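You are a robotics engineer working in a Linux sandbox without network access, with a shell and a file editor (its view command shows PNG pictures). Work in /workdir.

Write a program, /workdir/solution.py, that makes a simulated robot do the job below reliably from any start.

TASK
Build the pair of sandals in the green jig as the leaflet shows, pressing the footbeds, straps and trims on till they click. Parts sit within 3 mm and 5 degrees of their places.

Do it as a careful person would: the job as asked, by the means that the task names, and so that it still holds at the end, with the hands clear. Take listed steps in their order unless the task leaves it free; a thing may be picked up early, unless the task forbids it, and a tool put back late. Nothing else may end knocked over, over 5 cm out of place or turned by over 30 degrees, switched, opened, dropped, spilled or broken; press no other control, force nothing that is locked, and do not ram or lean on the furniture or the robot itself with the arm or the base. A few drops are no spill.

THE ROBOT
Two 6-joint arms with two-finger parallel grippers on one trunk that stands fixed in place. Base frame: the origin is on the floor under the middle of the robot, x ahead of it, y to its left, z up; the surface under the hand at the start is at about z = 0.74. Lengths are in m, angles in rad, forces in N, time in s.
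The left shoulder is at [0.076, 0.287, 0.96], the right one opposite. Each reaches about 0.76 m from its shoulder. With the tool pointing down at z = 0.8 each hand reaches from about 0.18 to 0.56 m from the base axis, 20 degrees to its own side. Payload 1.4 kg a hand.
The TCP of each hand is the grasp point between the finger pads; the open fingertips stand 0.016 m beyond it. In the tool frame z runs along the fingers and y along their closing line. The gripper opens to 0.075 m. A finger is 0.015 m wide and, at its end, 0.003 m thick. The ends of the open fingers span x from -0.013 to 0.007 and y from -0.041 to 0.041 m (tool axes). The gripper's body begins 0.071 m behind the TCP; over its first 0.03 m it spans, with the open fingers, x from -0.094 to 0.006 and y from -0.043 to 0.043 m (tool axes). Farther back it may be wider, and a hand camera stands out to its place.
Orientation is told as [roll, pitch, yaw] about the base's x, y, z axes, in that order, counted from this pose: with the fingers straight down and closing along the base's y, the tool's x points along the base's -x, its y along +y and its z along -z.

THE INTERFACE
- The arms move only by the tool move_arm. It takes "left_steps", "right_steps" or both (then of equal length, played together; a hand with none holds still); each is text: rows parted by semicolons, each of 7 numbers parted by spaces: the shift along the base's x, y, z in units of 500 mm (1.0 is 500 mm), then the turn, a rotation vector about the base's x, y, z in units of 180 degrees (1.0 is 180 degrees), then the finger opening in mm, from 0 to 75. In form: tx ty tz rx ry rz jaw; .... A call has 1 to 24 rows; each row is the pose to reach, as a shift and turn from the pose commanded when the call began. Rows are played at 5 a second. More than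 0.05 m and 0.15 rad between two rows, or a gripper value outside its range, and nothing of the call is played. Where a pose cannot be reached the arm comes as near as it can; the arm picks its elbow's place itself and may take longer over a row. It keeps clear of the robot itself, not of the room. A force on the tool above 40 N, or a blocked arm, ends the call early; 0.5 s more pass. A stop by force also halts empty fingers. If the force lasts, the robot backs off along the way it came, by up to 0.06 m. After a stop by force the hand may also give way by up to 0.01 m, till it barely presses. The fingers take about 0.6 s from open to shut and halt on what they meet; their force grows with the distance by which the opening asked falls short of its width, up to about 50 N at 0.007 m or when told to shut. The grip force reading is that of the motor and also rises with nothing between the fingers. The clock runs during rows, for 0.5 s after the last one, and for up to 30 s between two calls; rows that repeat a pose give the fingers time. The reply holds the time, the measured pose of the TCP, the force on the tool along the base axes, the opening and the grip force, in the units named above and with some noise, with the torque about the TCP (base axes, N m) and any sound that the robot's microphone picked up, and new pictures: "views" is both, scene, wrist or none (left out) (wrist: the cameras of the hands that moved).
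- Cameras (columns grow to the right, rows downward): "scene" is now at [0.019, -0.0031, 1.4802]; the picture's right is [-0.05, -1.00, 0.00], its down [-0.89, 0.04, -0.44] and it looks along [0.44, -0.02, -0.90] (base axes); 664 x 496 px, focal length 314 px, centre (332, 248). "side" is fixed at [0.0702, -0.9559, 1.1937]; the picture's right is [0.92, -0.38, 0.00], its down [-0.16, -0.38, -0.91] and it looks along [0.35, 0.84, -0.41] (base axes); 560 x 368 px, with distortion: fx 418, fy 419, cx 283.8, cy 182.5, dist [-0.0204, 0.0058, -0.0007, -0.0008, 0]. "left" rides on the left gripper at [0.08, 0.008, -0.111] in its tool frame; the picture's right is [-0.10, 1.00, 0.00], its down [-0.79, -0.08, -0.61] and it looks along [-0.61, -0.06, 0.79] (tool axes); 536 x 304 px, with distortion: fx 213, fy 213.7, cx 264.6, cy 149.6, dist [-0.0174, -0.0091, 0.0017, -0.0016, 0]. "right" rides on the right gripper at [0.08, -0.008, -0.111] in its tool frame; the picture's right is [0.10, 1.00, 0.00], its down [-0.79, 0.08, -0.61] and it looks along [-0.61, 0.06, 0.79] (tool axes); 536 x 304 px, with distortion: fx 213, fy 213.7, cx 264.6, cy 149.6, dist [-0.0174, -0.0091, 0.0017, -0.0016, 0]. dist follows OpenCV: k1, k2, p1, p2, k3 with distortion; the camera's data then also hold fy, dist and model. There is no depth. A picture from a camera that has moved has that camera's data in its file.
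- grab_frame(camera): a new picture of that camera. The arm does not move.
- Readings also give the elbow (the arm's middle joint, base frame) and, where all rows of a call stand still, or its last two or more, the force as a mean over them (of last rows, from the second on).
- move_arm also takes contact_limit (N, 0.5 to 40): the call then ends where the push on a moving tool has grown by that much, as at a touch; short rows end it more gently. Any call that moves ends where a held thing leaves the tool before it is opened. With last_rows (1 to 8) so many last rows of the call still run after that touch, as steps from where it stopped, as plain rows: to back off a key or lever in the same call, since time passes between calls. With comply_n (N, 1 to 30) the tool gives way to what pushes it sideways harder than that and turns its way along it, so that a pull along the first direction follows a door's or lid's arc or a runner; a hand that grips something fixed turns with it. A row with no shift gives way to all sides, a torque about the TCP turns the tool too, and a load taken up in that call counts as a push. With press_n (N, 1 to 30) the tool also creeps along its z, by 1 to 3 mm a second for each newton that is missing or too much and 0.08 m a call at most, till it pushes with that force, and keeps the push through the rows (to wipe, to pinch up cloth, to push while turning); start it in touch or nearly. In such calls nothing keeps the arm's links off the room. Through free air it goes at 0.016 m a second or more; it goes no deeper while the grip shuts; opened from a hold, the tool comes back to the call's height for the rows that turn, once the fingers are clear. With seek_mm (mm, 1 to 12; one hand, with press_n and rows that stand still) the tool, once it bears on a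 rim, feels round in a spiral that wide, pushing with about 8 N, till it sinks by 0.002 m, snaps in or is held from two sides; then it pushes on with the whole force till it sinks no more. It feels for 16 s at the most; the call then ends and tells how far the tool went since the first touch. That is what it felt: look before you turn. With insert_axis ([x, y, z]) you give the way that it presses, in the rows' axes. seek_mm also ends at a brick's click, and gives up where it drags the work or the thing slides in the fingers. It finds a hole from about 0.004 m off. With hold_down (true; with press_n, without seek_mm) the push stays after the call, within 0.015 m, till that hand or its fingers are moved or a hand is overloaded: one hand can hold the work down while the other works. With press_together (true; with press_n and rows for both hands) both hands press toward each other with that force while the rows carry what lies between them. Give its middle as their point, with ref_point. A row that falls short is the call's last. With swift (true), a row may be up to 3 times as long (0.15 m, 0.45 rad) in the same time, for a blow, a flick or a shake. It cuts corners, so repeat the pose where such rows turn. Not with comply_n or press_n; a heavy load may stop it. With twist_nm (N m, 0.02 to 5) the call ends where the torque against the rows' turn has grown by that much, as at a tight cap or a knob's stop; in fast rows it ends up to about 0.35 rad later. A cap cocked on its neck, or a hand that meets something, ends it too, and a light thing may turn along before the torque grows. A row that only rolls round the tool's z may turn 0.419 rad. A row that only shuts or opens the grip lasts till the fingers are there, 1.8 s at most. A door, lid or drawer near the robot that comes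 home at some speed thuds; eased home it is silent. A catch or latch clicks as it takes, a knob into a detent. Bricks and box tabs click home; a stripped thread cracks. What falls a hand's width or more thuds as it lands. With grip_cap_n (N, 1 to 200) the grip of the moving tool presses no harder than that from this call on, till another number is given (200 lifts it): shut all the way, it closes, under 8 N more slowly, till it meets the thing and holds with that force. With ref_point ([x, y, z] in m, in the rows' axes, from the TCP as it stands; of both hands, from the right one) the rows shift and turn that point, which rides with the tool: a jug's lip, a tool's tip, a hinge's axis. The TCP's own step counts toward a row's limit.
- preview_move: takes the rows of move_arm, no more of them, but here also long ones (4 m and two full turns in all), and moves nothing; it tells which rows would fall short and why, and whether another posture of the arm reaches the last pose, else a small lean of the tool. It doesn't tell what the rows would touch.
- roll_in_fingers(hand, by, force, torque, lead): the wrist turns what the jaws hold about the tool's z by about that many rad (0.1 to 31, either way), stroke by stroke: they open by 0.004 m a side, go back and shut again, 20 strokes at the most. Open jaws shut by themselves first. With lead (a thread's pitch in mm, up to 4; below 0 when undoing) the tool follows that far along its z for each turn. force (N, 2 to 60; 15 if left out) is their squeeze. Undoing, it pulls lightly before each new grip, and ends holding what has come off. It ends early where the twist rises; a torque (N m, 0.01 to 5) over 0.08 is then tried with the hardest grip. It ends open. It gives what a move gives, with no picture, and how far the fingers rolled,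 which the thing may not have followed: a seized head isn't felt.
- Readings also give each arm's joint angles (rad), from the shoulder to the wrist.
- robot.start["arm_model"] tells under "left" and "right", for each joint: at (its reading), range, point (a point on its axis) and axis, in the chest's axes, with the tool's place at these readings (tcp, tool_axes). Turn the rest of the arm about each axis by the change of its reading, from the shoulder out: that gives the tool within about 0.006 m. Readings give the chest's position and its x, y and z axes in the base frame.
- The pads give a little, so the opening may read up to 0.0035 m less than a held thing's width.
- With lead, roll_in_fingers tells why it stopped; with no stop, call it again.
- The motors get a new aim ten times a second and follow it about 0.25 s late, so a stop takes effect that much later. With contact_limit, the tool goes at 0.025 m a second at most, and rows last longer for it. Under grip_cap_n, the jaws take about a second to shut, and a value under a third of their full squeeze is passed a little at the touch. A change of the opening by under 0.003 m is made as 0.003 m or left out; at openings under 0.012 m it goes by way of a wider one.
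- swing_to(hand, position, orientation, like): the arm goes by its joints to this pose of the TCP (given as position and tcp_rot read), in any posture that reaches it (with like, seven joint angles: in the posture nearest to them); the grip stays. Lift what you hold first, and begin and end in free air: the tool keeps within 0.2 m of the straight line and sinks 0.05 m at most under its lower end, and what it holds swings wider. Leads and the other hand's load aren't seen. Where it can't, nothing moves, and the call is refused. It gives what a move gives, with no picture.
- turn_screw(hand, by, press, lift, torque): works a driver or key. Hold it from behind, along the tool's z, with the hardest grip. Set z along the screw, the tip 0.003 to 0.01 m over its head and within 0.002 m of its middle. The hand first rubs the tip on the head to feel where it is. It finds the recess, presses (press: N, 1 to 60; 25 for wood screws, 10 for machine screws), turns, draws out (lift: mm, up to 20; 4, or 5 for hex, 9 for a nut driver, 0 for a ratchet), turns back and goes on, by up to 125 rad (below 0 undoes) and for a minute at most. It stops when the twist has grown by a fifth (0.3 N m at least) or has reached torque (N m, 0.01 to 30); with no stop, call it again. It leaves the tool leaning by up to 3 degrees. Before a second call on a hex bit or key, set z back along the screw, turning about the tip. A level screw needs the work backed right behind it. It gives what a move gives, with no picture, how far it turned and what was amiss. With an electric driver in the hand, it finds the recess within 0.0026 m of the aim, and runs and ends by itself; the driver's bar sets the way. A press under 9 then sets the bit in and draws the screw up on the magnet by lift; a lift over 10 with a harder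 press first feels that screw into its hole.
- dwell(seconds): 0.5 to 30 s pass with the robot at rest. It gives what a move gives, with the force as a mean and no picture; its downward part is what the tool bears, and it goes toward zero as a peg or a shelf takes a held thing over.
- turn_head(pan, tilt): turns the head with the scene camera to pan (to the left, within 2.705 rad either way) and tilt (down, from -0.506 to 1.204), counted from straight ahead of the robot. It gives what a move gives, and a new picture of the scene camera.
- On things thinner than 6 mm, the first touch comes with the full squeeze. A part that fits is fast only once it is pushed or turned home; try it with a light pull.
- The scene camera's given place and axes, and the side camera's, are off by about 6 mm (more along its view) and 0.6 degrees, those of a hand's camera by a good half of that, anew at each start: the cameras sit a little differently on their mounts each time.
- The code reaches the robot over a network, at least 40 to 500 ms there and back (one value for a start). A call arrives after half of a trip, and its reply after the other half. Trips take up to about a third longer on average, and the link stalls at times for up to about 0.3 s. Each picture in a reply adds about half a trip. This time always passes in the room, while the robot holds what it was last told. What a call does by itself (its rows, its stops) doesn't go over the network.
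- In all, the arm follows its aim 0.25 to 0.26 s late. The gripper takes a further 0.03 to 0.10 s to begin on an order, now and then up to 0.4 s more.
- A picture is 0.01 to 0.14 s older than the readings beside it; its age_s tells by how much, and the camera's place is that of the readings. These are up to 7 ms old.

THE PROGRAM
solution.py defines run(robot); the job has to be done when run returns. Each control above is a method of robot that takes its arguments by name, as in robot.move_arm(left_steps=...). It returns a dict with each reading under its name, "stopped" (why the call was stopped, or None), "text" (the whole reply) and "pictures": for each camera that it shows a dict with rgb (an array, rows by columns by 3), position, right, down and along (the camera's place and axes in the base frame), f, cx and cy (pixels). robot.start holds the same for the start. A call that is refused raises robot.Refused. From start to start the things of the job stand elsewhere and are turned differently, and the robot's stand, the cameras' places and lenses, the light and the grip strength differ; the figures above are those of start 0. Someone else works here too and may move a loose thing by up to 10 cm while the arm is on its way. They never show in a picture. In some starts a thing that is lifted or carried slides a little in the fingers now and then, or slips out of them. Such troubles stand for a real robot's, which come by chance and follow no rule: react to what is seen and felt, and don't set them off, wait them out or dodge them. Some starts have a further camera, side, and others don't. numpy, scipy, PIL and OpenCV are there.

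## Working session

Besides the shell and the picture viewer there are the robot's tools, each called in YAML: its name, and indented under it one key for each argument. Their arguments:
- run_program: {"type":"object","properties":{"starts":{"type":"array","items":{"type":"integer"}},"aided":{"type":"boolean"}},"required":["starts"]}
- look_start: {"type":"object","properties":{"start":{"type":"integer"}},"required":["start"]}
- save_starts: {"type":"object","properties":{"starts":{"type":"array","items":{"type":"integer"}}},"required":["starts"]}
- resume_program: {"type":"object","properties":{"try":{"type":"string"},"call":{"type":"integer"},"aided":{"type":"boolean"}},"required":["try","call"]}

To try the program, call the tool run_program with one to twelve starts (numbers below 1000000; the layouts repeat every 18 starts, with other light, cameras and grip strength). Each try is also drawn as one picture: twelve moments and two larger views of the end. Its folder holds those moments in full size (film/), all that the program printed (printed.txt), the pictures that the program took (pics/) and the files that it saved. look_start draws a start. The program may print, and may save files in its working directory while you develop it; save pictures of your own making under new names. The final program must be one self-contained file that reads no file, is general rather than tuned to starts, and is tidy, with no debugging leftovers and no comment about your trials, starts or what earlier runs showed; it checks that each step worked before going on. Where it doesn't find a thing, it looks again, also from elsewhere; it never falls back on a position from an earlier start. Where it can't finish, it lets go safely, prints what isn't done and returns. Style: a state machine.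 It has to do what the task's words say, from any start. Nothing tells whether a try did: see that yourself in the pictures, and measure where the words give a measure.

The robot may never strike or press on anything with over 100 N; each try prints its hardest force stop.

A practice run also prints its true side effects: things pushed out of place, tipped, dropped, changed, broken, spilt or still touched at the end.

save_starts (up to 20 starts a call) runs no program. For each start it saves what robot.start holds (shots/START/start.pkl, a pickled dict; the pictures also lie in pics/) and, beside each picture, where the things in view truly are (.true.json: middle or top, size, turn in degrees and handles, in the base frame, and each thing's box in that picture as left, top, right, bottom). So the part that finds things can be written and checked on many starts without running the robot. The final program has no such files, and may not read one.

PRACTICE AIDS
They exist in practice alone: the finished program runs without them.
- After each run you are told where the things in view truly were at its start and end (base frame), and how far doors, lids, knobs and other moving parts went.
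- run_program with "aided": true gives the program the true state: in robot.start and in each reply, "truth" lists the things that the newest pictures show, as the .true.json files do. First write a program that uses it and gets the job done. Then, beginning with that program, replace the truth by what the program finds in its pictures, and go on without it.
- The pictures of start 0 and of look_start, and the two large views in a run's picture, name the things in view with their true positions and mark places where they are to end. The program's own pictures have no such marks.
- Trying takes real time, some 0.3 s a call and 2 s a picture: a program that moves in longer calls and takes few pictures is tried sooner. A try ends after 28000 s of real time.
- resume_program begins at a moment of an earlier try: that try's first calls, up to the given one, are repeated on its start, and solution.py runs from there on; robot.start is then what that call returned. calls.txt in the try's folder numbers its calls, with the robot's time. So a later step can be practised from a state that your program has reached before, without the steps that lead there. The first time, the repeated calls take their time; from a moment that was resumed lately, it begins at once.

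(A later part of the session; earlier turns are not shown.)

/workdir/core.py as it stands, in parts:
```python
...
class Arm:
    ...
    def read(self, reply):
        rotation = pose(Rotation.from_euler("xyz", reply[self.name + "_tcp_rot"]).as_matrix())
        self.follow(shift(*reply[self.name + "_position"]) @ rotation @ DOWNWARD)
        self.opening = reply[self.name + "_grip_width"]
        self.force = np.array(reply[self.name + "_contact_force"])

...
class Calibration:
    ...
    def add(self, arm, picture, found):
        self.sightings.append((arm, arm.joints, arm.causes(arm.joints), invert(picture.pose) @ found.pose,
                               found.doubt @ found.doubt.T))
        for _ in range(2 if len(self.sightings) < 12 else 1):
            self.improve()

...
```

```bash
cd /workdir && cat build.py src/a_geometry.py src/b_kinematics.py src/c_mesh.py src/d_parts.py
```

```text
import glob,sys
src=''.join(open(f).read() for f in sorted(glob.glob('/workdir/src/[a-z]_*.py')))
open('/workdir/core.py','w').write(src)
import contextlib
import copy
import functools
import itertools
from dataclasses import dataclass
from typing import NamedTuple

import cv2
import numpy as np
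from scipy import fft, ndimage
from scipy.spatial.transform import Rotation

cv2.setNumThreads(1)

MM = 0.001
DEG = np.pi / 180
TABLE = 0.74
SIDES = (1, -1)
NAMES = {1: "left", -1: "right"}
SAME = np.eye(4)


class Trouble(Exception):
    """A step did not go as it should."""


# ---------------------------------------------------------------- rigid motions

def pose(rotation=np.eye(3), position=(0, 0, 0)):
    matrix = np.eye(4)
    matrix[:3, :3] = rotation
    matrix[:3, 3] = position
    return matrix


def shift(x=0.0, y=0.0, z=0.0):
    return pose(position=(x, y, z))


def turn(x=0.0, y=0.0, z=0.0):
    """The turn about a rotation vector, as a pose."""
    return pose(cv2.Rodrigues(np.array([x, y, z], float))[0])


def invert(matrix):
    return pose(matrix[:3, :3].T, -matrix[:3, :3].T @ matrix[:3, 3])


def apply(matrix, points):
    return np.asarray(points) @ matrix[:3, :3].T + matrix[:3, 3]


def from_vector(vector):
    return shift(*vector[:3]) @ turn(*vector[3:])


def to_vector(matrix):
    return np.r_[matrix[:3, 3], Rotation.from_matrix(matrix[:3, :3]).as_rotvec()]


def offset(start, end):
    """Shift and rotation vector from one pose to another, in the base axes."""
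    return np.r_[end[:3, 3] - start[:3, 3], to_vector(end @ invert(start))[3:]]


def displaced(start, vector):
    """The pose shifted, and turned about its own origin, in the base axes."""
    return pose(turn(*vector[3:])[:3, :3] @ start[:3, :3], start[:3, 3] + vector[:3])


def heading(matrix):
    return np.arctan2(matrix[1, 0], matrix[0, 0])


def norm(vectors):
    return np.linalg.norm(vectors, axis=-1)


def spread(shifts, turns):
    """Uncertainty of a pose along and about its own axes, in mm and degrees."""
    return np.diag(np.r_[np.broadcast_to(shifts, 3) * MM, np.broadcast_to(turns, 3) * DEG])


def upright_spread(placement, shifts, turns):
    """The same, told along and about the base's axes."""
    return reframe(pose(placement[:3, :3].T)) @ spread(shifts, turns)


def reframe(matrix):
    """Maps small motions told in the frame `matrix` to the frame that `matrix` is told in."""
    rotation, position = matrix[:3, :3], matrix[:3, 3]
    return np.block([[rotation, np.cross(position, rotation.T).T], [np.zeros((3, 3)), rotation]])


# ---------------------------------------------------------------- the arm's geometry

LINKS = np.array([(0.06, 0.3, 0.96), (0.02, 0, 0), (0, 0, 0.264), (0.245, 0, 0.06), (0.074, 0, 0), (0, 0, 0)])
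JOINT_AXES = np.eye(3)[[2, 1, 1, 1, 2, 0]]
FLANGE = pose([[0, 0, 1], [0, 1, 0], [-1, 0, 0]], (0.1663, 0, -0.044))
LOWEST = np.array([-2.58, -1.536, -1.536, -1.536, -1.35, -2.059])
HIGHEST = np.array([2.58, 2.059, 1.483, 1.536, 1.35, 2.059])
STRAIGHT_ELBOW = np.arctan2(0.06, 0.245) - np.pi / 2
RANGE = np.maximum(LOWEST + 0.005, (-9, -9, STRAIGHT_ELBOW + 0.3, -9, -9, -9)), HIGHEST - 0.005
MASSES = np.array([1.47, 0.98, 0.47, 0.4, 0.7])
STIFFNESS = np.array([80, 80, 80, 10, 10, 10])
DOWNWARD = turn(y=np.pi)


def chain(side, joints):
    """The tool's pose, the joints' places and their axes; `joints` may hold many postures."""
    joints = np.asarray(joints)
    frame = np.broadcast_to(np.eye(4), (*joints.shape[:-1], 4, 4))
    places, axes = [], []
    for link, axis, angle in zip(LINKS * (1, side, 1), JOINT_AXES, np.moveaxis(joints, -1, 0)):
        cross = np.pad(np.cross(np.eye(3), axis), (0, 1))
        sine, cosine = np.sin(angle)[..., None, None], np.cos(angle)[..., None, None]
        frame = frame @ (shift(*link) + sine * cross + (1 - cosine) * (cross @ cross))
        places.append(frame[..., :3, 3])
        axes.append(frame[..., :3, :3] @ axis)
    return frame @ FLANGE, np.stack(places, -2), np.stack(axes, -2)


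def solve(side, tool):
    """The joint angles for one or many poses of the tool; out of reach, the elbow is straight."""
    frame = tool @ invert(FLANGE)
    x, y, z = np.moveaxis(frame[..., :3, 3] - LINKS[0] * (1, side, 1), -1, 0)
    azimuth = np.arctan2(y, x)
    cosine, sine = np.cos(azimuth)[..., None], np.sin(azimuth)[..., None]
    outward = cosine * frame[..., 0, :3] + sine * frame[..., 1, :3]
    sideways = cosine * frame[..., 1, :3] - sine * frame[..., 0, :3]
    pitch = np.arctan2(-frame[..., 2, 0], outward[..., 0])
    reach = np.hypot(x, y) - LINKS[1, 0] - LINKS[4, 0] * np.cos(pitch)
    rise = z + LINKS[4, 0] * np.sin(pitch)
    upper, lower = norm(LINKS[2:4])
    bend = np.arccos(np.clip((reach ** 2 + rise ** 2 - upper ** 2 - lower ** 2) / (2 * upper * lower), -1, 1))
    shoulder = np.arctan2(reach, rise) - np.arctan2(lower * np.sin(bend), upper + lower * np.cos(bend))
    elbow = bend + STRAIGHT_ELBOW
    return np.stack([azimuth, shoulder, elbow, pitch - shoulder - elbow, np.arcsin(np.clip(sideways[..., 0], -1, 1)),
                     np.arctan2(-sideways[..., 2], sideways[..., 1])], -1)


def leeway(joints):
    """How far a posture is from the joints' limits and from a straight elbow, in rad."""
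    limits = np.minimum(joints - LOWEST, HIGHEST - joints).min(-1)
    return np.minimum(limits, (joints[..., 2] - STRAIGHT_ELBOW - 0.4) / 2)


def screws(side, joints):
    """Shift of the base origin and turn that each joint gives the hand, as columns."""
    _, places, axes = chain(side, joints)
    return np.c_[np.cross(places, axes), axes].T


def torques(side, joints, point, force):
    """What a force at a point does about each joint."""
    return np.r_[force, np.cross(point, force)] @ screws(side, joints)


def weight_torques(side, joints):
    tool, places, axes = chain(side, joints)
    centres = np.vstack([(places[1:5] + places[2:]) / 2, apply(tool, (-0.035, 0, -0.1))])
    moments = np.cross(centres[None] - places[:, None], (0, 0, -9.81)) * MASSES[:, None]
    return np.triu(np.einsum("jkc,jc->jk", moments, axes), -1).sum(1)


# ---------------------------------------------------------------- surfaces

class Shape:
    """A triangle mesh with a colour for each face, made of lofts and flat marks."""

    def __init__(self, pieces, metal=None):
        points, faces, colours = [], [], []
        for vertices, triangles, material in pieces:
            faces.append(np.array(triangles) + sum(map(len, points)))
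            points.append(vertices)
            colours += [material] * len(triangles)
        self.points, self.faces = np.vstack(points), np.vstack(faces)
        self.middle = self.points.mean(0)
        self.radius = norm(self.points - self.middle).max()
        self.colours = np.array([COLOURS[material] for material in colours])
        self.metal, self.shiny = metal, np.array(colours) == str(metal)
        corners = self.points[self.faces]
        normals = np.cross(corners[:, 1] - corners[:, 0], corners[:, 2] - corners[:, 0])
        self.normals = normals / np.maximum(norm(normals), 1e-15)[:, None]
        owners = {}
        for index, face in enumerate(self.faces.tolist()):
            for pair in zip(face, face[1:] + face[:1]):
                owners.setdefault(tuple(sorted(pair)), []).append(index)
        self.edges = np.array(list(owners))
        self.edge_faces = np.array([(found[0], found[-1]) for found in owners.values()])
        first, second = self.edge_faces.T
        self.sharp = (first == second) | ((self.normals[first] * self.normals[second]).sum(1) < 0.6)

    def shades(self, placement, eye):
        """Each face's colour, lit from above, as a share of the bench's colour; a metal mirrors the room."""
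        normals, sight = self.normals @ placement[:3, :3].T, placement[:3, 3] - eye
        rise, top, wall = normals[:, 2:], self.colours[:, 0], self.colours[:, 1]
        shades = np.where(rise > 0, wall + (top - wall) * rise, wall * (1 + 0.3 * rise))
        if self.metal:
            mirrored = (sight[2] - 2 * (normals @ sight) * normals[:, 2])[self.shiny] / norm(sight)
            shades[self.shiny] = np.transpose([np.interp(mirrored, MIRROR_RISES, row) for row in zip(*MIRRORS[self.metal])])
        return shades


def fan(ring):
    """Triangles that fill a simple polygon in the xy plane, by clipping its ears."""
    def area(a, b, c):
        return (b[0] - a[0]) * (c[1] - a[1]) - (b[1] - a[1]) * (c[0] - a[0])

    left = list(range(len(ring)))
    sense = np.sign(sum(area(ring[0], a, b) for a, b in zip(ring[1:], ring[2:])))
    triangles = []
    while len(left) > 3:
        for k in range(len(left)):
            ear = [left[k - 1], left[k], left[(k + 1) % len(left)]]
            a, b, c = ring[ear]
            if sense * area(a, b, c) > 0 and not any(
                    min(sense * area(*side, ring[i]) for side in ((a, b), (b, c), (c, a))) > 0
                    for i in left if i not in ear):
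                break
        triangles.append(ear)
        left.remove(ear[1])
    return np.array(triangles + [left])


def loft(rings, material, capped=True):
    """A solid through rings of equally many points, given in mm."""
    rings = np.array(rings, float) * MM
    count, size = rings.shape[:2]
    cap = fan(rings[0]) if size > 4 else np.array([[0, 1, 2], [0, 2, 3]])
    triangles = [*cap[:, ::-1], *(cap + (count - 1) * size)] if capped else []
    for ring, k in itertools.product(range(count - 1), range(size)):
        a, b = ring * size + k, ring * size + (k + 1) % size
        triangles += [(a, b, b + size), (a, b + size, a + size)]
    points, triangles = rings.reshape(-1, 3), np.array(triangles)
    inside_out = np.linalg.det(points[triangles]).sum() < 0
    return points, triangles[:, ::-1] if inside_out else triangles, material


def level(outline, height):
    return np.c_[outline, np.full(len(outline), height)]


def prism(outline, bottom, top, material):
    return loft([level(outline, bottom), level(outline, top)], material)


def mark(outline, height, material, facing=1):
    """A flat patch just off a surface that faces up (1) or down (-1)."""
    points = level(outline, height + 0.05 * facing) * MM
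    triangles = fan(points)
    a, b, c = points[triangles[0]]
    return points, triangles if np.cross(b - a, c - a)[2] * facing > 0 else triangles[:, ::-1], material


def circle(radius, centre=(0, 0), corners=12):
    angles = np.arange(corners) * 2 * np.pi / corners
    return np.c_[np.cos(angles), np.sin(angles)] * radius + centre


def rectangle(x0, x1, y0, y1):
    return np.array([(x0, y0), (x1, y0), (x1, y1), (x0, y1)], float)


def turned_solid(profile, centre, material, corners=12):
    """A solid of revolution from (radius, height) pairs."""
    return loft([level(circle(r, centre, corners), z) for r, z in profile], material)


def border(line, width, closed=False):
    """The line moved to its right by `width`, with mitred corners."""
    ends = (line[-1], line[0]) if closed else (2 * line[0] - line[1], 2 * line[-1] - line[-2])
    steps = np.diff(np.vstack([ends[0], line, ends[1]]), axis=0)
    normals = steps[:, ::-1] * (1, -1) / norm(steps)[:, None]
    mitres = (normals[1:] + normals[:-1]) / (1 + (normals[1:] * normals[:-1]).sum(1))[:, None]
    return line + mitres * np.reshape(width, (-1, 1))


# ---------------------------------------------------------------- the parts, in mm
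# A part's frame: x toward the toe, y to the left, z up from its underside, as it sits in the sandal.

COLOURS = {
    "jig": ((0.55, 0.72, 0.90), (0.25, 0.30, 0.33)),
    "line": ((1.02, 1.20, 1.55), (1.02, 1.20, 1.55)),
    "brass": ((0.90, 0.85, 0.55), (0.62, 0.52, 0.27)),
    "steel": ((0.80, 0.92, 1.25), (0.45, 0.45, 0.50)),
    "outsole": ((0.34, 0.38, 0.47), (0.18, 0.17, 0.15)),
    "cork": ((0.94, 0.86, 0.75), (0.53, 0.44, 0.32)),
    "footbed": ((0.99, 0.96, 0.94), (0.60, 0.52, 0.43)),
    "hole": ((0.22, 0.17, 0.12), (0.22, 0.17, 0.12)),
    "toe": ((0.74, 0.35, 0.47), (0.53, 0.27, 0.25)),
    "instep": ((1.10, 1.17, 1.35), (0.67, 0.64, 0.59)),
    "ankle": ((0.38, 0.48, 0.80), (0.25, 0.28, 0.38)),
    "petal": ((0.98, 1.12, 1.42), (0.62, 0.62, 0.70)),
    "gripper": ((0.36, 0.40, 0.52), (0.27, 0.27, 0.31)),
}
# What a metal shows, by how steeply the mirrored line of sight rises: bench, bench, walls, ceiling, lamp.
MIRROR_RISES = (-0.6, 0, 0.5, 0.7, 0.97)
MIRRORS = {"steel": ((0.55, 0.52, 0.48), (0.55, 0.56, 0.60), (0.58, 0.65, 0.82), (0.85, 1.0, 1.35), (1.25, 1.5, 2.15)),
           "brass": ((0.55, 0.47, 0.28), (0.62, 0.55, 0.32), (0.75, 0.68, 0.40), (0.80, 0.74, 0.45), (1.05, 1.05, 0.75))}

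SOLE = np.array([(118.4, -0.3), (113.1, 13.8), (101.2, 26.6), (80.2, 37.4), (51.9, 42.9), (23.5, 40.1), (-11.6, 32.8),
                 (-47.0, 30.0), (-79.6, 29.1), (-100.9, 23.5), (-112.4, 14.6), (-117.7, -0.3), (-112.5, -14.8),
                 (-100.7, -24.2), (-79.7, -28.7), (-47.1, -25.0), (-11.4, -24.0), (23.4, -35.8), (51.9, -42.4),
                 (80.6, -41.4), (101.3, -34.1), (113.2, -20.1)])

SOLE_HEIGHTS = {"outsole": 9, "cork": 20, "footbed": 10.8}
PEGS = ((49.8, -0.3), (-84.4, -0.3))
PINS = ((122.8, -0.2), (84.9, 40.3), (84.9, -45.2), (-79.8, 34.5), (-79.8, -34), (-122.4, -0.3))
SANDAL_SPACING = 58.1
PLATE = 8


class Strap(NamedTuple):
    """Where along the sandal it stands, its width, and the middle line of one leg."""
    station: float
    band: float
    tab: float
    wide: float
    shoulder: float
    crown: float


STRAPS = {"toe": Strap(72, 24.1, 30.2, 31, 17.1, 36.2), "instep": Strap(25.9, 26.1, 26.8, 30.4, 25.4, 52.5),
          "ankle": Strap(-51.6, 22.1, 19.7, 30, 34.3, 70.1)}
TAB, WALL, POST = 7.8, 2.6, 4.5
TRIMS = {"flower": "toe", "buckle": "instep", "dome": "ankle"}
KINDS = (*SOLE_HEIGHTS, *STRAPS, *TRIMS)
SYMMETRY = dict(zip(KINDS, (1, 1, 1, 2, 2, 2, 6, 2, 24)))

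# Cross sections of a finger: tool z, then inner and outer y beyond the opening, then x of its back and front.
FINGER = np.array([(15.8, 0.15, 2.85, -4.9, 5.7), (2.7, 0.1, 5.15, -16.8, 5.75), (-11.5, 1.05, 7.4, -30.2, 6.05),
                   (-47.2, 2.75, 22.2, -60.2, 6.2), (-62, 4.2, 22, -62, 6.2)])


def sole_shape(kind, side):
    height = SOLE_HEIGHTS[kind]
    pieces = [prism(SOLE * (1, side), 0, height, kind)]
    if kind == "outsole":
        pieces += [turned_solid([(3.95, height), (3.95, 33.8), (2.85, 35)], (x, side * y), kind, 8) for x, y in PEGS]
    elif kind == "cork":
        pieces += [mark(circle(4.75, (x, side * y)), height, "hole") for x, y in PEGS]
    else:
        for strap, leg in itertools.product(STRAPS.values(), SIDES):
            slot = rectangle(-0.6 - strap.band / 2, 0.6 + strap.band / 2, -2.1, 2.1)
            pieces.append(mark(slot + (strap.station, leg * strap.tab), height, "hole"))
    return Shape(pieces)


def strap_line(kind):
    """The middle of a strap's wall, from tab to tab."""
    _, _, tab, wide, shoulder, crown = STRAPS[kind]
    angles = np.linspace(0, np.pi / 2, 6)
    arch = np.c_[7.6 + (wide - 7.6) * np.cos(angles), shoulder + (crown - shoulder) * np.sin(angles)]
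    half = np.vstack([[(tab, 0), (tab, 2), (tab, TAB)], arch])
    return np.vstack([half, half[::-1] * (-1, 1)])


def strap_shape(kind):
    line, band, crown = strap_line(kind), STRAPS[kind].band, STRAPS[kind].crown
    taper = np.r_[0.4, np.ones(len(line) - 2), 0.4]
    outer, inner = border(line, taper * WALL / 2), border(line, -taper * WALL / 2)
    rings = [[(-x, *a), (x, *a), (x, *b), (-x, *b)] for x, a, b in zip(band / 2 - 1 + taper, outer, inner)]
    top = crown + WALL / 2
    return Shape([loft(rings, kind), prism(circle(2.35, corners=8), top, top + POST, "brass")])


def egg(radii, distance, height, angle, material):
    """An ellipsoid at some distance from the z axis."""
    axes = turn(z=angle)[:2, :2]
    return loft([level((circle(1.03 * np.cos(rise), corners=10) * radii[:2] + (distance, 0)) @ axes.T,
                       height + 1.03 * radii[2] * np.sin(rise)) for rise in np.radians([-70, -35, 0, 35, 70])], material)


def trim_shape(kind):
    socket = mark(circle(2.8), 0, "hole", -1)
    if kind == "flower":
        petals = [egg((5.6, 4.8, 3.4), 8.3, 5.5, angle, "petal") for angle in np.radians(range(30, 360, 60))]
        return Shape([socket, *petals, prism(circle(7.1), 0, 5.5, "brass"), egg((4.2, 4.2, 1.25), 0, 7.7, 0, "brass")])
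    if kind == "buckle":
        corners = np.array([(1, 1), (-1, 1), (-1, -1), (1, -1)]) * (7.1, 9.3)
        path = np.vstack([circle(5, corner)[(3 * k + np.arange(4)) % 12] for k, corner in enumerate(corners)])
        rings = [level(border(path, 1.9 * np.sin(angle), True), 5.9 - 2.5 * np.cos(angle))
                 for angle in np.linspace(0, 2 * np.pi, 9)]
        return Shape([socket, loft(rings, "brass", False), prism(circle(6.9), 0, 5.05, "brass"),
                      prism(rectangle(-12.15, 12.15, -2.85, 2.85), 5.8, 8.45, "brass")], "brass")
    angles = np.radians([52.3, 40, 28, 16, 5])
    cap = np.c_[10.05 * np.sin(angles), 1.95 + 10.05 * np.cos(angles)]
    return Shape([socket, prism(circle(7.95, corners=16), 0, 8.1, "steel"), turned_solid(cap, (0, 0), "steel", 16)], "steel")


@functools.cache
def shape_of(kind, side):
    return sole_shape(kind, side) if kind in SOLE_HEIGHTS else strap_shape(kind) if kind in STRAPS else trim_shape(kind)


def jig_shape():
    pieces = [prism(rectangle(-134.3, 134.3, -124.2, 124.2), -6.7, 0, "jig")]
    for side in SIDES:
        outline = SOLE + (-0.2, SANDAL_SPACING)
        pieces += [mark(border(outline, 0.5, True) * (1, side), 0.7, "line"),
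                   mark(border(outline, -0.4, True) * (1, side), 0.75, "jig")]
        pieces += [turned_solid([(3.7, 0), (3.7, 5.5), (2.65, 7)], (x, (y + SANDAL_SPACING) * side), "brass", 10) for x, y in PINS]
        pieces += [mark(circle(2.8, (122.6 * end, 112.3 * side), 8), 1, "line") for end in SIDES]
    return Shape(pieces)


JIG = jig_shape()
FINGERS = {leg: Shape([loft([level(rectangle(back, front, leg * inner, leg * outer), z)
                             for z, inner, outer, back, front in FINGER], "gripper")]) for leg in SIDES}


def fingers(tool, opening):
    return [(FINGERS[leg], tool @ shift(y=leg * opening / 2)) for leg in SIDES]


def seat(kind):
    """Where a part belongs, in the frame of its sandal's outsole."""
    if kind in TRIMS:
        return seat(TRIMS[kind]) @ shift(z=(STRAPS[TRIMS[kind]].crown + WALL / 2) * MM)
    if kind in STRAPS:
        return seat("footbed") @ shift(STRAPS[kind].station * MM, 0, (SOLE_HEIGHTS["footbed"] - TAB) * MM)
    return shift(z=sum(SOLE_HEIGHTS[layer] for layer in KINDS[:KINDS.index(kind)]) * MM)


def symmetries(kind):
    return np.array([turn(z=angle) for angle in np.arange(SYMMETRY[kind]) * 2 * np.pi / SYMMETRY[kind]])


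def misfit(kind, due, actual):
    """Shift and turn from one pose of a part to the nearest pose that looks like another."""
    return min((to_vector(invert(due) @ actual @ symmetry) for symmetry in symmetries(kind)),
               key=lambda vector: norm(vector[3:]))
```

```bash
cd /workdir && sed -n 110,280p src/e_vision.py; python3 - <<'EOF'
import ast,re,collections
s=open('/workdir/core.py').read();t=ast.parse(s)
names=collections.Counter(re.findall(r'[A-Za-z_]\w*',s))
defs=set()
for n in ast.walk(t):
    if isinstance(n,(ast.FunctionDef,ast.ClassDef)): defs.add(n.name)
    if isinstance(n,ast.Name) and isinstance(n.ctx,ast.Store): defs.add(n.id)
    if isinstance(n,ast.Attribute) and isinstance(n.ctx,ast.Store): defs.add(n.attr)
    if isinstance(n,ast.alias): defs.add((n.asname or n.name).split('.')[0])
    if isinstance(n,ast.arg): defs.add(n.arg)
print('once',[d for d in defs if names[d]<2])
for f in ast.walk(t):
    if isinstance(f,ast.FunctionDef):
        st={n.id for n in ast.walk(f) if isinstance(n,ast.Name) and isinstance(n.ctx,ast.Store)}|{a.arg for a in f.args.args}
        ld={n.id for n in ast.walk(f) if isinstance(n,ast.Name) and isinstance(n.ctx,ast.Load)}
        u=st-ld-{'_','self'}
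        if u: print(f.name,u)
print(collections.Counter(len(l)//5*5 for l in s.splitlines() if len(l)>115),len(s.splitlines()))
EOF
```

```text
        edge = np.searchsorted(total, marks) - 1
        share = (marks - total[edge]) / spans[edge]
        direction = ends[edge, 1] - ends[edge, 0]
        local = ends[edge, 0] + direction * share[:, None]
        pixels = picture.pixels(local)
        tangent = picture.pixels(local + direction * 0.01) - pixels
        tangent /= np.maximum(norm(tangent), 1e-9)[:, None]
        self.local, self.pixels, self.normal = local, pixels, tangent[:, ::-1] * (1, -1)
        self.source = np.c_[index[edge], share]
        self.pitch = pitch
        self.keep(picture.sees(pixels, 4) & (local[:, 2] > 0.03) & (norm(tangent) > 0.5))
        if len(self.local):
            self.expect([*bodies, *others])

    def edges(self, bodies):
        ends, index = [], []
        for number, (shape, placement) in enumerate(bodies):
            relative = invert(self.picture.pose) @ placement
            local = apply(relative, shape.points)
            facing = ((shape.normals @ relative[:3, :3].T) * local[shape.faces[:, 0]]).sum(1) < 0
            first, second = facing[shape.edge_faces].T
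            drawn = (first != second) | (shape.sharp & first)
            drawn &= local[shape.edges, 2].max(1) > 0.03
            ends.append(local[shape.edges[drawn]])
            index.append(np.c_[np.full(drawn.sum(), number), shape.edges[drawn]])
        return np.vstack(ends), np.vstack(index)

    def keep(self, chosen):
        for name in ("local", "pixels", "normal", "source"):
            setattr(self, name, getattr(self, name)[chosen])

    def expect(self, bodies):
        """Drops hidden points, and keeps the change of colour that is due across each of the others."""
        rays = self.local / self.local[:, 2:]
        nearness, _ = cast(self.picture.pose, bodies, rays)
        shown = nearness < 1 / (self.local[:, 2] - 1 * MM)
        self.keep(shown)
        self.worth = np.ones(shown.sum())
        if self.shaded:
            return
        across = np.c_[self.normal / self.picture.focal, np.zeros(shown.sum())]
        fans = rays[shown, None] + across[:, None] * TEMPLATE[:, None]
        colours = cast(self.picture.pose, bodies, fans.reshape(-1, 3))[1].reshape(fans.shape)
        slope = ndimage.gaussian_filter1d(colours, 1.0 / STEP, axis=1, order=1, mode="nearest")
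        slope /= colours.mean(1, keepdims=True) + 0.05
        weights = slope @ CHANNELS.T @ CHANNELS * np.exp(-TEMPLATE ** 2 / 10)[:, None]
        power = (weights * slope).sum((1, 2))
        strong = power > 0.003
        self.keep(strong)
        self.template = weights[strong] / power[strong, None, None]
        self.worth = power[strong] / (power[strong] + 0.015)

    def search(self, reach):
        """Rates each place across the edges, and finds the edge-like ones to a part of a pixel."""
        half = int(reach / STEP)
        self.places = np.arange(-half, half + 1) * STEP
        wide = np.arange(-half, half + len(TEMPLATE)) * STEP + TEMPLATE[0]
        line = self.pixels[:, None] + self.normal[:, None] * wide[:, None]
        tangent = self.normal[:, None, ::-1] * (1, -1)
        colours = sum(self.picture.sample(line + tangent * k) for k in (-1.2, 0, 1.2)) / 3
        slope = ndimage.gaussian_filter1d(colours, 0.5 / STEP, axis=1, order=1, mode="nearest")
        slope, light, clear = (np.lib.stride_tricks.sliding_window_view(values, len(TEMPLATE), axis=1)
                               for values in (slope, colours + 10, self.picture.sees(line)))
        light = light.mean(-1)
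        if self.shaded:
            response = 6 * slope @ np.exp(-TEMPLATE ** 2 / 0.3)
            before, match, after = (norm(np.roll(response, k, 1) / light @ CHANNELS.T) for k in (1, 0, -1))
        else:
            response = np.einsum("ntcs,nsc->ntc", slope, self.template)
            before, match, after = ((np.roll(response, k, 1) / light).sum(-1) for k in (1, 0, -1))
        self.open = clear[..., 3:-3].all(-1)
        peak = (match > before) & (match >= after) & (match > 0.2) & self.open
        peak[:, [0, -1]] = False
        self.found = self.places + STEP * np.clip((after - before) / (4 * match - 2 * before - 2 * after + 1e-9), -1, 1)
        self.rating = np.where(peak, np.clip(match / 0.6, 0, 1) * np.clip(3 / np.maximum(match, 1), self.shaded, 1), 0)

    def motion(self, frame):
        """How far each point moves across its edge for small motions of the frame, in pixels."""
        relative = invert(self.picture.pose) @ frame
        arms = apply(invert(relative), self.local)
        slope = np.stack([((self.picture.pixels(self.local + axis * 1e-5) - self.pixels) * self.normal).sum(1)
                          for axis in relative[:3, :3].T], 1) / 1e-5
        return np.c_[slope, np.cross(arms, slope)]


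@dataclass
class Estimate:
    """A pose, its uncertainty about its own axes, and the share of its edges that the picture bears out."""
    pose: np.ndarray
    doubt: np.ndarray
    support: float = 0.0
    length: float = 0.0


def settle(slopes, found, rating, worth, start, pull, widths):
    """Robust least squares from `start`: each point goes to the best edge near where it is due."""
    state, rows = start, np.arange(len(slopes))
    for width in widths:
        misses = found - (slopes @ state)[:, None]
        closeness = rating / (1 + (misses / width) ** 2) ** 2
        best = closeness.argmax(1)
        weights = worth * closeness[rows, best] / max(width, 0.6) ** 2
        information = slopes.T @ (slopes * weights[:, None]) + np.eye(len(state))
        state = np.linalg.solve(information, slopes.T @ (weights * found[rows, best]) + pull)
    agreement = (rating * np.exp(-(found - (slopes @ state)[:, None]) ** 2 / 1.3)).max(1)
    return state, information, agreement


def fit(pictures, bodies, frame, doubt, others=(), rounds=3, count=350, shaded=False):
    """The pose of a frame that carries `bodies`, from its edges in pictures and a prior guess."""
    state = np.zeros(doubt.shape[1])
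    information = np.eye(len(state))
    result = Estimate(frame, doubt)
    for attempt in range(rounds):
        placed = [(shape, result.pose @ placement) for shape, placement in bodies]
        contours = [Contour(picture, placed, others, count, shaded) for picture in pictures]
        contours = [contour for contour in contours if len(contour.local) > 5]
        if not contours:
            return Estimate(frame, doubt)
        slopes = np.vstack([contour.motion(result.pose) for contour in contours]) @ doubt
        reach = np.clip(2.5 * np.percentile(norm(slopes), 90) + 2, 4, 30) if attempt == 0 else 4
        for contour in contours:
            contour.search(reach)
        found, rating, worth, clear = (np.concatenate([getattr(contour, name) for contour in contours])
                                       for name in ("found", "rating", "worth", "open"))
        pitch = np.concatenate([np.full(len(contour.local), contour.pitch) for contour in contours])
        worth = worth * np.minimum(pitch, 5) / 5
        starts = best_guesses(slopes, rating, worth, reach) if reach > 4 else [np.zeros(len(state))]
        widths = (2, 1.5, 1, 1, 0.6, 0.6) if attempt == 0 else (1.2, 0.8, 0.6, 0.5, 0.5)
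        trials = [settle(slopes, found, rating, worth, start, -state, widths) for start in starts]
        step, information, agreement = max(
            trials, key=lambda trial: trial[2] @ worth - 0.25 * np.sum((state + trial[0]) ** 2))
        state = state + step
        judged = clear[:, clear.shape[1] // 2] * worth
        result = Estimate(frame @ from_vector(doubt @ state), doubt,
                          agreement @ judged / max(judged.sum(), 1e-9), judged.sum() * 5)
    result.doubt = doubt @ np.linalg.cholesky(np.linalg.inv(information))
    return result


def best_guesses(slopes, rating, worth, reach):
    """Starting points spread over the prior, chosen by how many edges they meet."""
    strengths, directions = np.linalg.svd(slopes / np.sqrt(len(slopes)), full_matrices=False)[1:]
    loose = directions[strengths > 0.7]
    guesses = np.random.default_rng(0).normal(size=(min(3000, 12 ** len(loose) + 20), len(loose))) * 1.2 @ loose
    guesses[0] = 0
    width = np.clip(reach / 8, 1.0, 3.0)
    soft = np.minimum(ndimage.gaussian_filter1d(rating, width / STEP, axis=1) * 2.5 * width / STEP, 1)
    soft = np.pad(soft - soft.mean(1, keepdims=True), ((0, 0), (1, 1)))
    columns = np.clip(np.rint(guesses @ slopes.T / STEP).astype(int) + soft.shape[1] // 2, 0, soft.shape[1] - 1)
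    scores = soft[np.arange(len(slopes)), columns] @ worth - 0.25 * (guesses ** 2).sum(1)
    chosen = [guesses[0]]
    for guess in guesses[np.argsort(-scores)[:60]]:
        if len(chosen) < 7 and all(np.std(slopes @ (guess - other)) > 1.5 for other in chosen):
            chosen.append(guess)
    return chosen


def hunt(picture, bodies, frame, doubt, enough, others=(), tries=40, shaded=False):
    """Fits from guesses all over a wide prior, till one of them is borne out."""
    guesses = np.random.default_rng(1).normal(size=(tries, doubt.shape[1]))
    guesses[0] = 0
    best = Estimate(frame, doubt)
    for guess in guesses:
        found = fit([picture], bodies, frame @ from_vector(doubt @ guess), doubt * 0.6, others, shaded=shaded)
        if found.support * found.length > best.support * best.length:
            best = found
        if best.support > enough:
            break
    return fit([picture], bodies, best.pose, doubt * 0.6, others, shaded=shaded) if best.support else best
once ['info']
calibrate {'view'}
Counter({115: 37, 120: 30, 125: 13, 130: 3, 235: 1}) 2803
```

```bash
cd /workdir && grep -n "fit(\[" src/*.py | cut -c1-60 | wc -l; grep -n "fit(" src/*.py | grep -v "misfit\|fit(\[[a-z.]*\]\|fit(\[self.rig.look"; awk 'length>120 {print FILENAME":"FNR": "$0}' src/*.py
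```

```text
12
src/e_vision.py:218:def fit(pictures, bodies, frame, doubt, others=(), rounds=3, count=350, shaded=False):
src/c_mesh.py:38:             shades[self.shiny] = np.transpose([np.interp(mirrored, MIRROR_RISES, row) for row in zip(*MIRRORS[self.metal])])
src/d_parts.py:24:            "brass": ((0.55, 0.47, 0.28), (0.62, 0.55, 0.32), (0.75, 0.68, 0.40), (0.80, 0.74, 0.45), (1.05, 1.05, 0.75))}
src/d_parts.py:96:                        height + 1.03 * radii[2] * np.sin(rise)) for rise in np.radians([-70, -35, 0, 35, 70])], material)
src/d_parts.py:113:     return Shape([socket, prism(circle(7.95, corners=16), 0, 8.1, "steel"), turned_solid(cap, (0, 0), "steel", 16)], "steel")
src/d_parts.py:127:         pieces += [turned_solid([(3.7, 0), (3.7, 5.5), (2.65, 7)], (x, (y + SANDAL_SPACING) * side), "brass", 10) for x, y in PINS]
src/f_finder.py:57:         detail = colours - blur(colours, self.HALO / pitch) * (valid / (blur(valid, self.HALO / pitch) + 1e-6))[..., None]
src/f_finder.py:151:         return other is not self and gaps(*(carry(part.pose, skin(part.shape, 14 * MM)) for part in (self, other))) < 0.03
src/h_space.py:16:     """Poses this far above others; near the robot's stand, a hand that leans away from it backs off along its fingers."""
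src/h_space.py:155:         outline = cv2.convexHull(np.argwhere(self.strange[pixels[..., 1], pixels[..., 0]] == 0)[:, ::-1].astype(np.int32))
src/h_stray.py:45:         self.surprise = least_miss(self.seen, (np.roll(due, step, (0, 1)) for step in itertools.product((-1, 0, 1), repeat=2)))
src/h_stray.py:100:                 found.append(Part(*identity, shift(*np.subtract(place[::-1], reach) * Terrain.PITCH * scale) @ placement, best))
src/h_stray.py:101:         count, units = 24 if identity[0] in TRIMS else 8, np.repeat((1, shape.radius), 3) / min(0.018, 0.45 * shape.radius)
src/h_stray.py:145:         part.info = dict(col=100*self.odds(part.kind)[pts].mean(), nov=novelty, vis=self.shown(part), pen=1000 * (self.solid[Terrain.cells(balls)] - balls[:, 2]).max(), gap=1000 * self.terrain.clearance(balls, 3 * MM, 0), len=found.length)
src/i_plan.py:39:         yield Grasp(from_above(x, side * y, height, (side * yaw + end) * DEG, tilt), 56 * MM, opening * MM, cost + extra)
src/i_plan.py:43:     """Across both legs, of which only those from above can fit the strap, and pinches on the wall, clear of the post."""
src/i_plan.py:153:         costs = self.takings(part.pose, grasps).min(0) + awkwardness(part.kind, np.array([grasp.tool for grasp in grasps]))
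src/i_plan.py:176:             outermost = np.where(balls[..., 2] - balls[..., 3] < TABLE + 0.15, abs(balls[..., 1]) + balls[..., 3], 0).max(-1)
src/i_plan.py:259:             onward[~(self.bench.free & (self.bench.inner > 0))[Terrain.cells(self.footprints(way[3:]))].all((0, 2))] = np.inf
src/i_plan.py:261:             slides[:, 2, 3] = np.clip(part.points[:, 2].min() + np.ptp(part.shape.points, axis=0).min() - touch[2], -0.015, 0)
src/i_plan.py:264:         totals = self.space.takings(start, touches)[:, None] + self.space.takings(slides @ start, touches) + 2 * onward[:, None]
src/i_plan.py:286:         ways = np.array([placement, *(turn(y=tilt * DEG) @ DOWNWARD @ invert(grasp.tool) for tilt in range(-60, 61, 4))])
src/i_plan.py:327:         return (self.space.terrain.clearance(balls, margin, -3 * MM) > 0) & self.bench.inner[Terrain.cells(balls)].all(-1)
src/j_world.py:61:         """Finds the part between the fingers; a trim is too small to show its tilt, and tells its distance only slowly."""
src/j_world.py:127:         sides = [side for side in ([part.side] if part.kind in SOLE_HEIGHTS else SIDES) if part.kind not in self.built[side]]
src/j_world.py:169:         found = [part for part in find_parts(picture, due if wanted is None else wanted, centres) if not self.on_jig(part.centre)]
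src/j_world.py:175:                   and any(part.identity == new.identity and part.overlaps(new) and new.grain < 1.3 * part.grain for new in found)]
src/j_world.py:209:         found = fit([picture], self.sandal(side), self.jig @ self.outsoles[side], spread((1.2, 0.6, 0.01), (0.01, 0.01, 0.4)),
src/j_world.py:238:         return np.maximum(np.max([*lacks, 0.025 - gaps(balls, near), -self.terrain.clearance(balls, 0.014, 0.025)], 0), 0)
src/j_world.py:247:             postures = np.vstack([np.linspace(a, b, int(length / 0.04) + 2) for a, b, length in zip(path, path[1:], lengths)])
src/j_world.py:259:             raised[:, 0, 3] = np.where(abs(ends[:, 1, 3]) < STAND[1, 1], np.maximum(ends[:, 0, 3], least), ends[:, 0, 3])
src/j_world.py:280:         tools = np.array([shift(*LINKS[0, :2] * (1, arm.side)) @ turn(z=azimuth) @ shift(radius, 0, height) @ turn(z=yaw)
src/j_world.py:288:             shown.append(view.shows(points, 12) & (norm(points - eye) < 0.36) & ~behind_stand(eye, points - (0.015, 0, 0)))
src/k_states.py:54:         return norm(miss[:2]) < (5 if self.part.kind == "cork" else 2.5) * MM and miss[2] < 4 * MM and norm(miss[3:5]) < 4 * DEG
src/k_states.py:58:         return Space(self.arms, self.place.terrain(without, (*SOLE_HEIGHTS, *STRAPS) if finished else None), self.taboos)
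src/k_states.py:184:         """What may be done next, the most pressing first: part, sandal, whether it is too early, and the way to plan."""
src/k_states.py:211:         """Options that only move parts to a better spot: out of the way, or from where the straps would shut them in."""
src/k_states.py:284:         found = fit([self.rig.look(self.arm)], [(self.part.shape, SAME)], placement, upright_spread(placement, shifts, turns),
src/k_states.py:474:         """Pushes in short strokes, harder each time, till the part snaps in, the hand slips or the arm can do no more."""
src/k_states.py:520:         self.place.lost = {identity: point for identity, point in self.place.lost.items() if identity in self.place.missing()}
```

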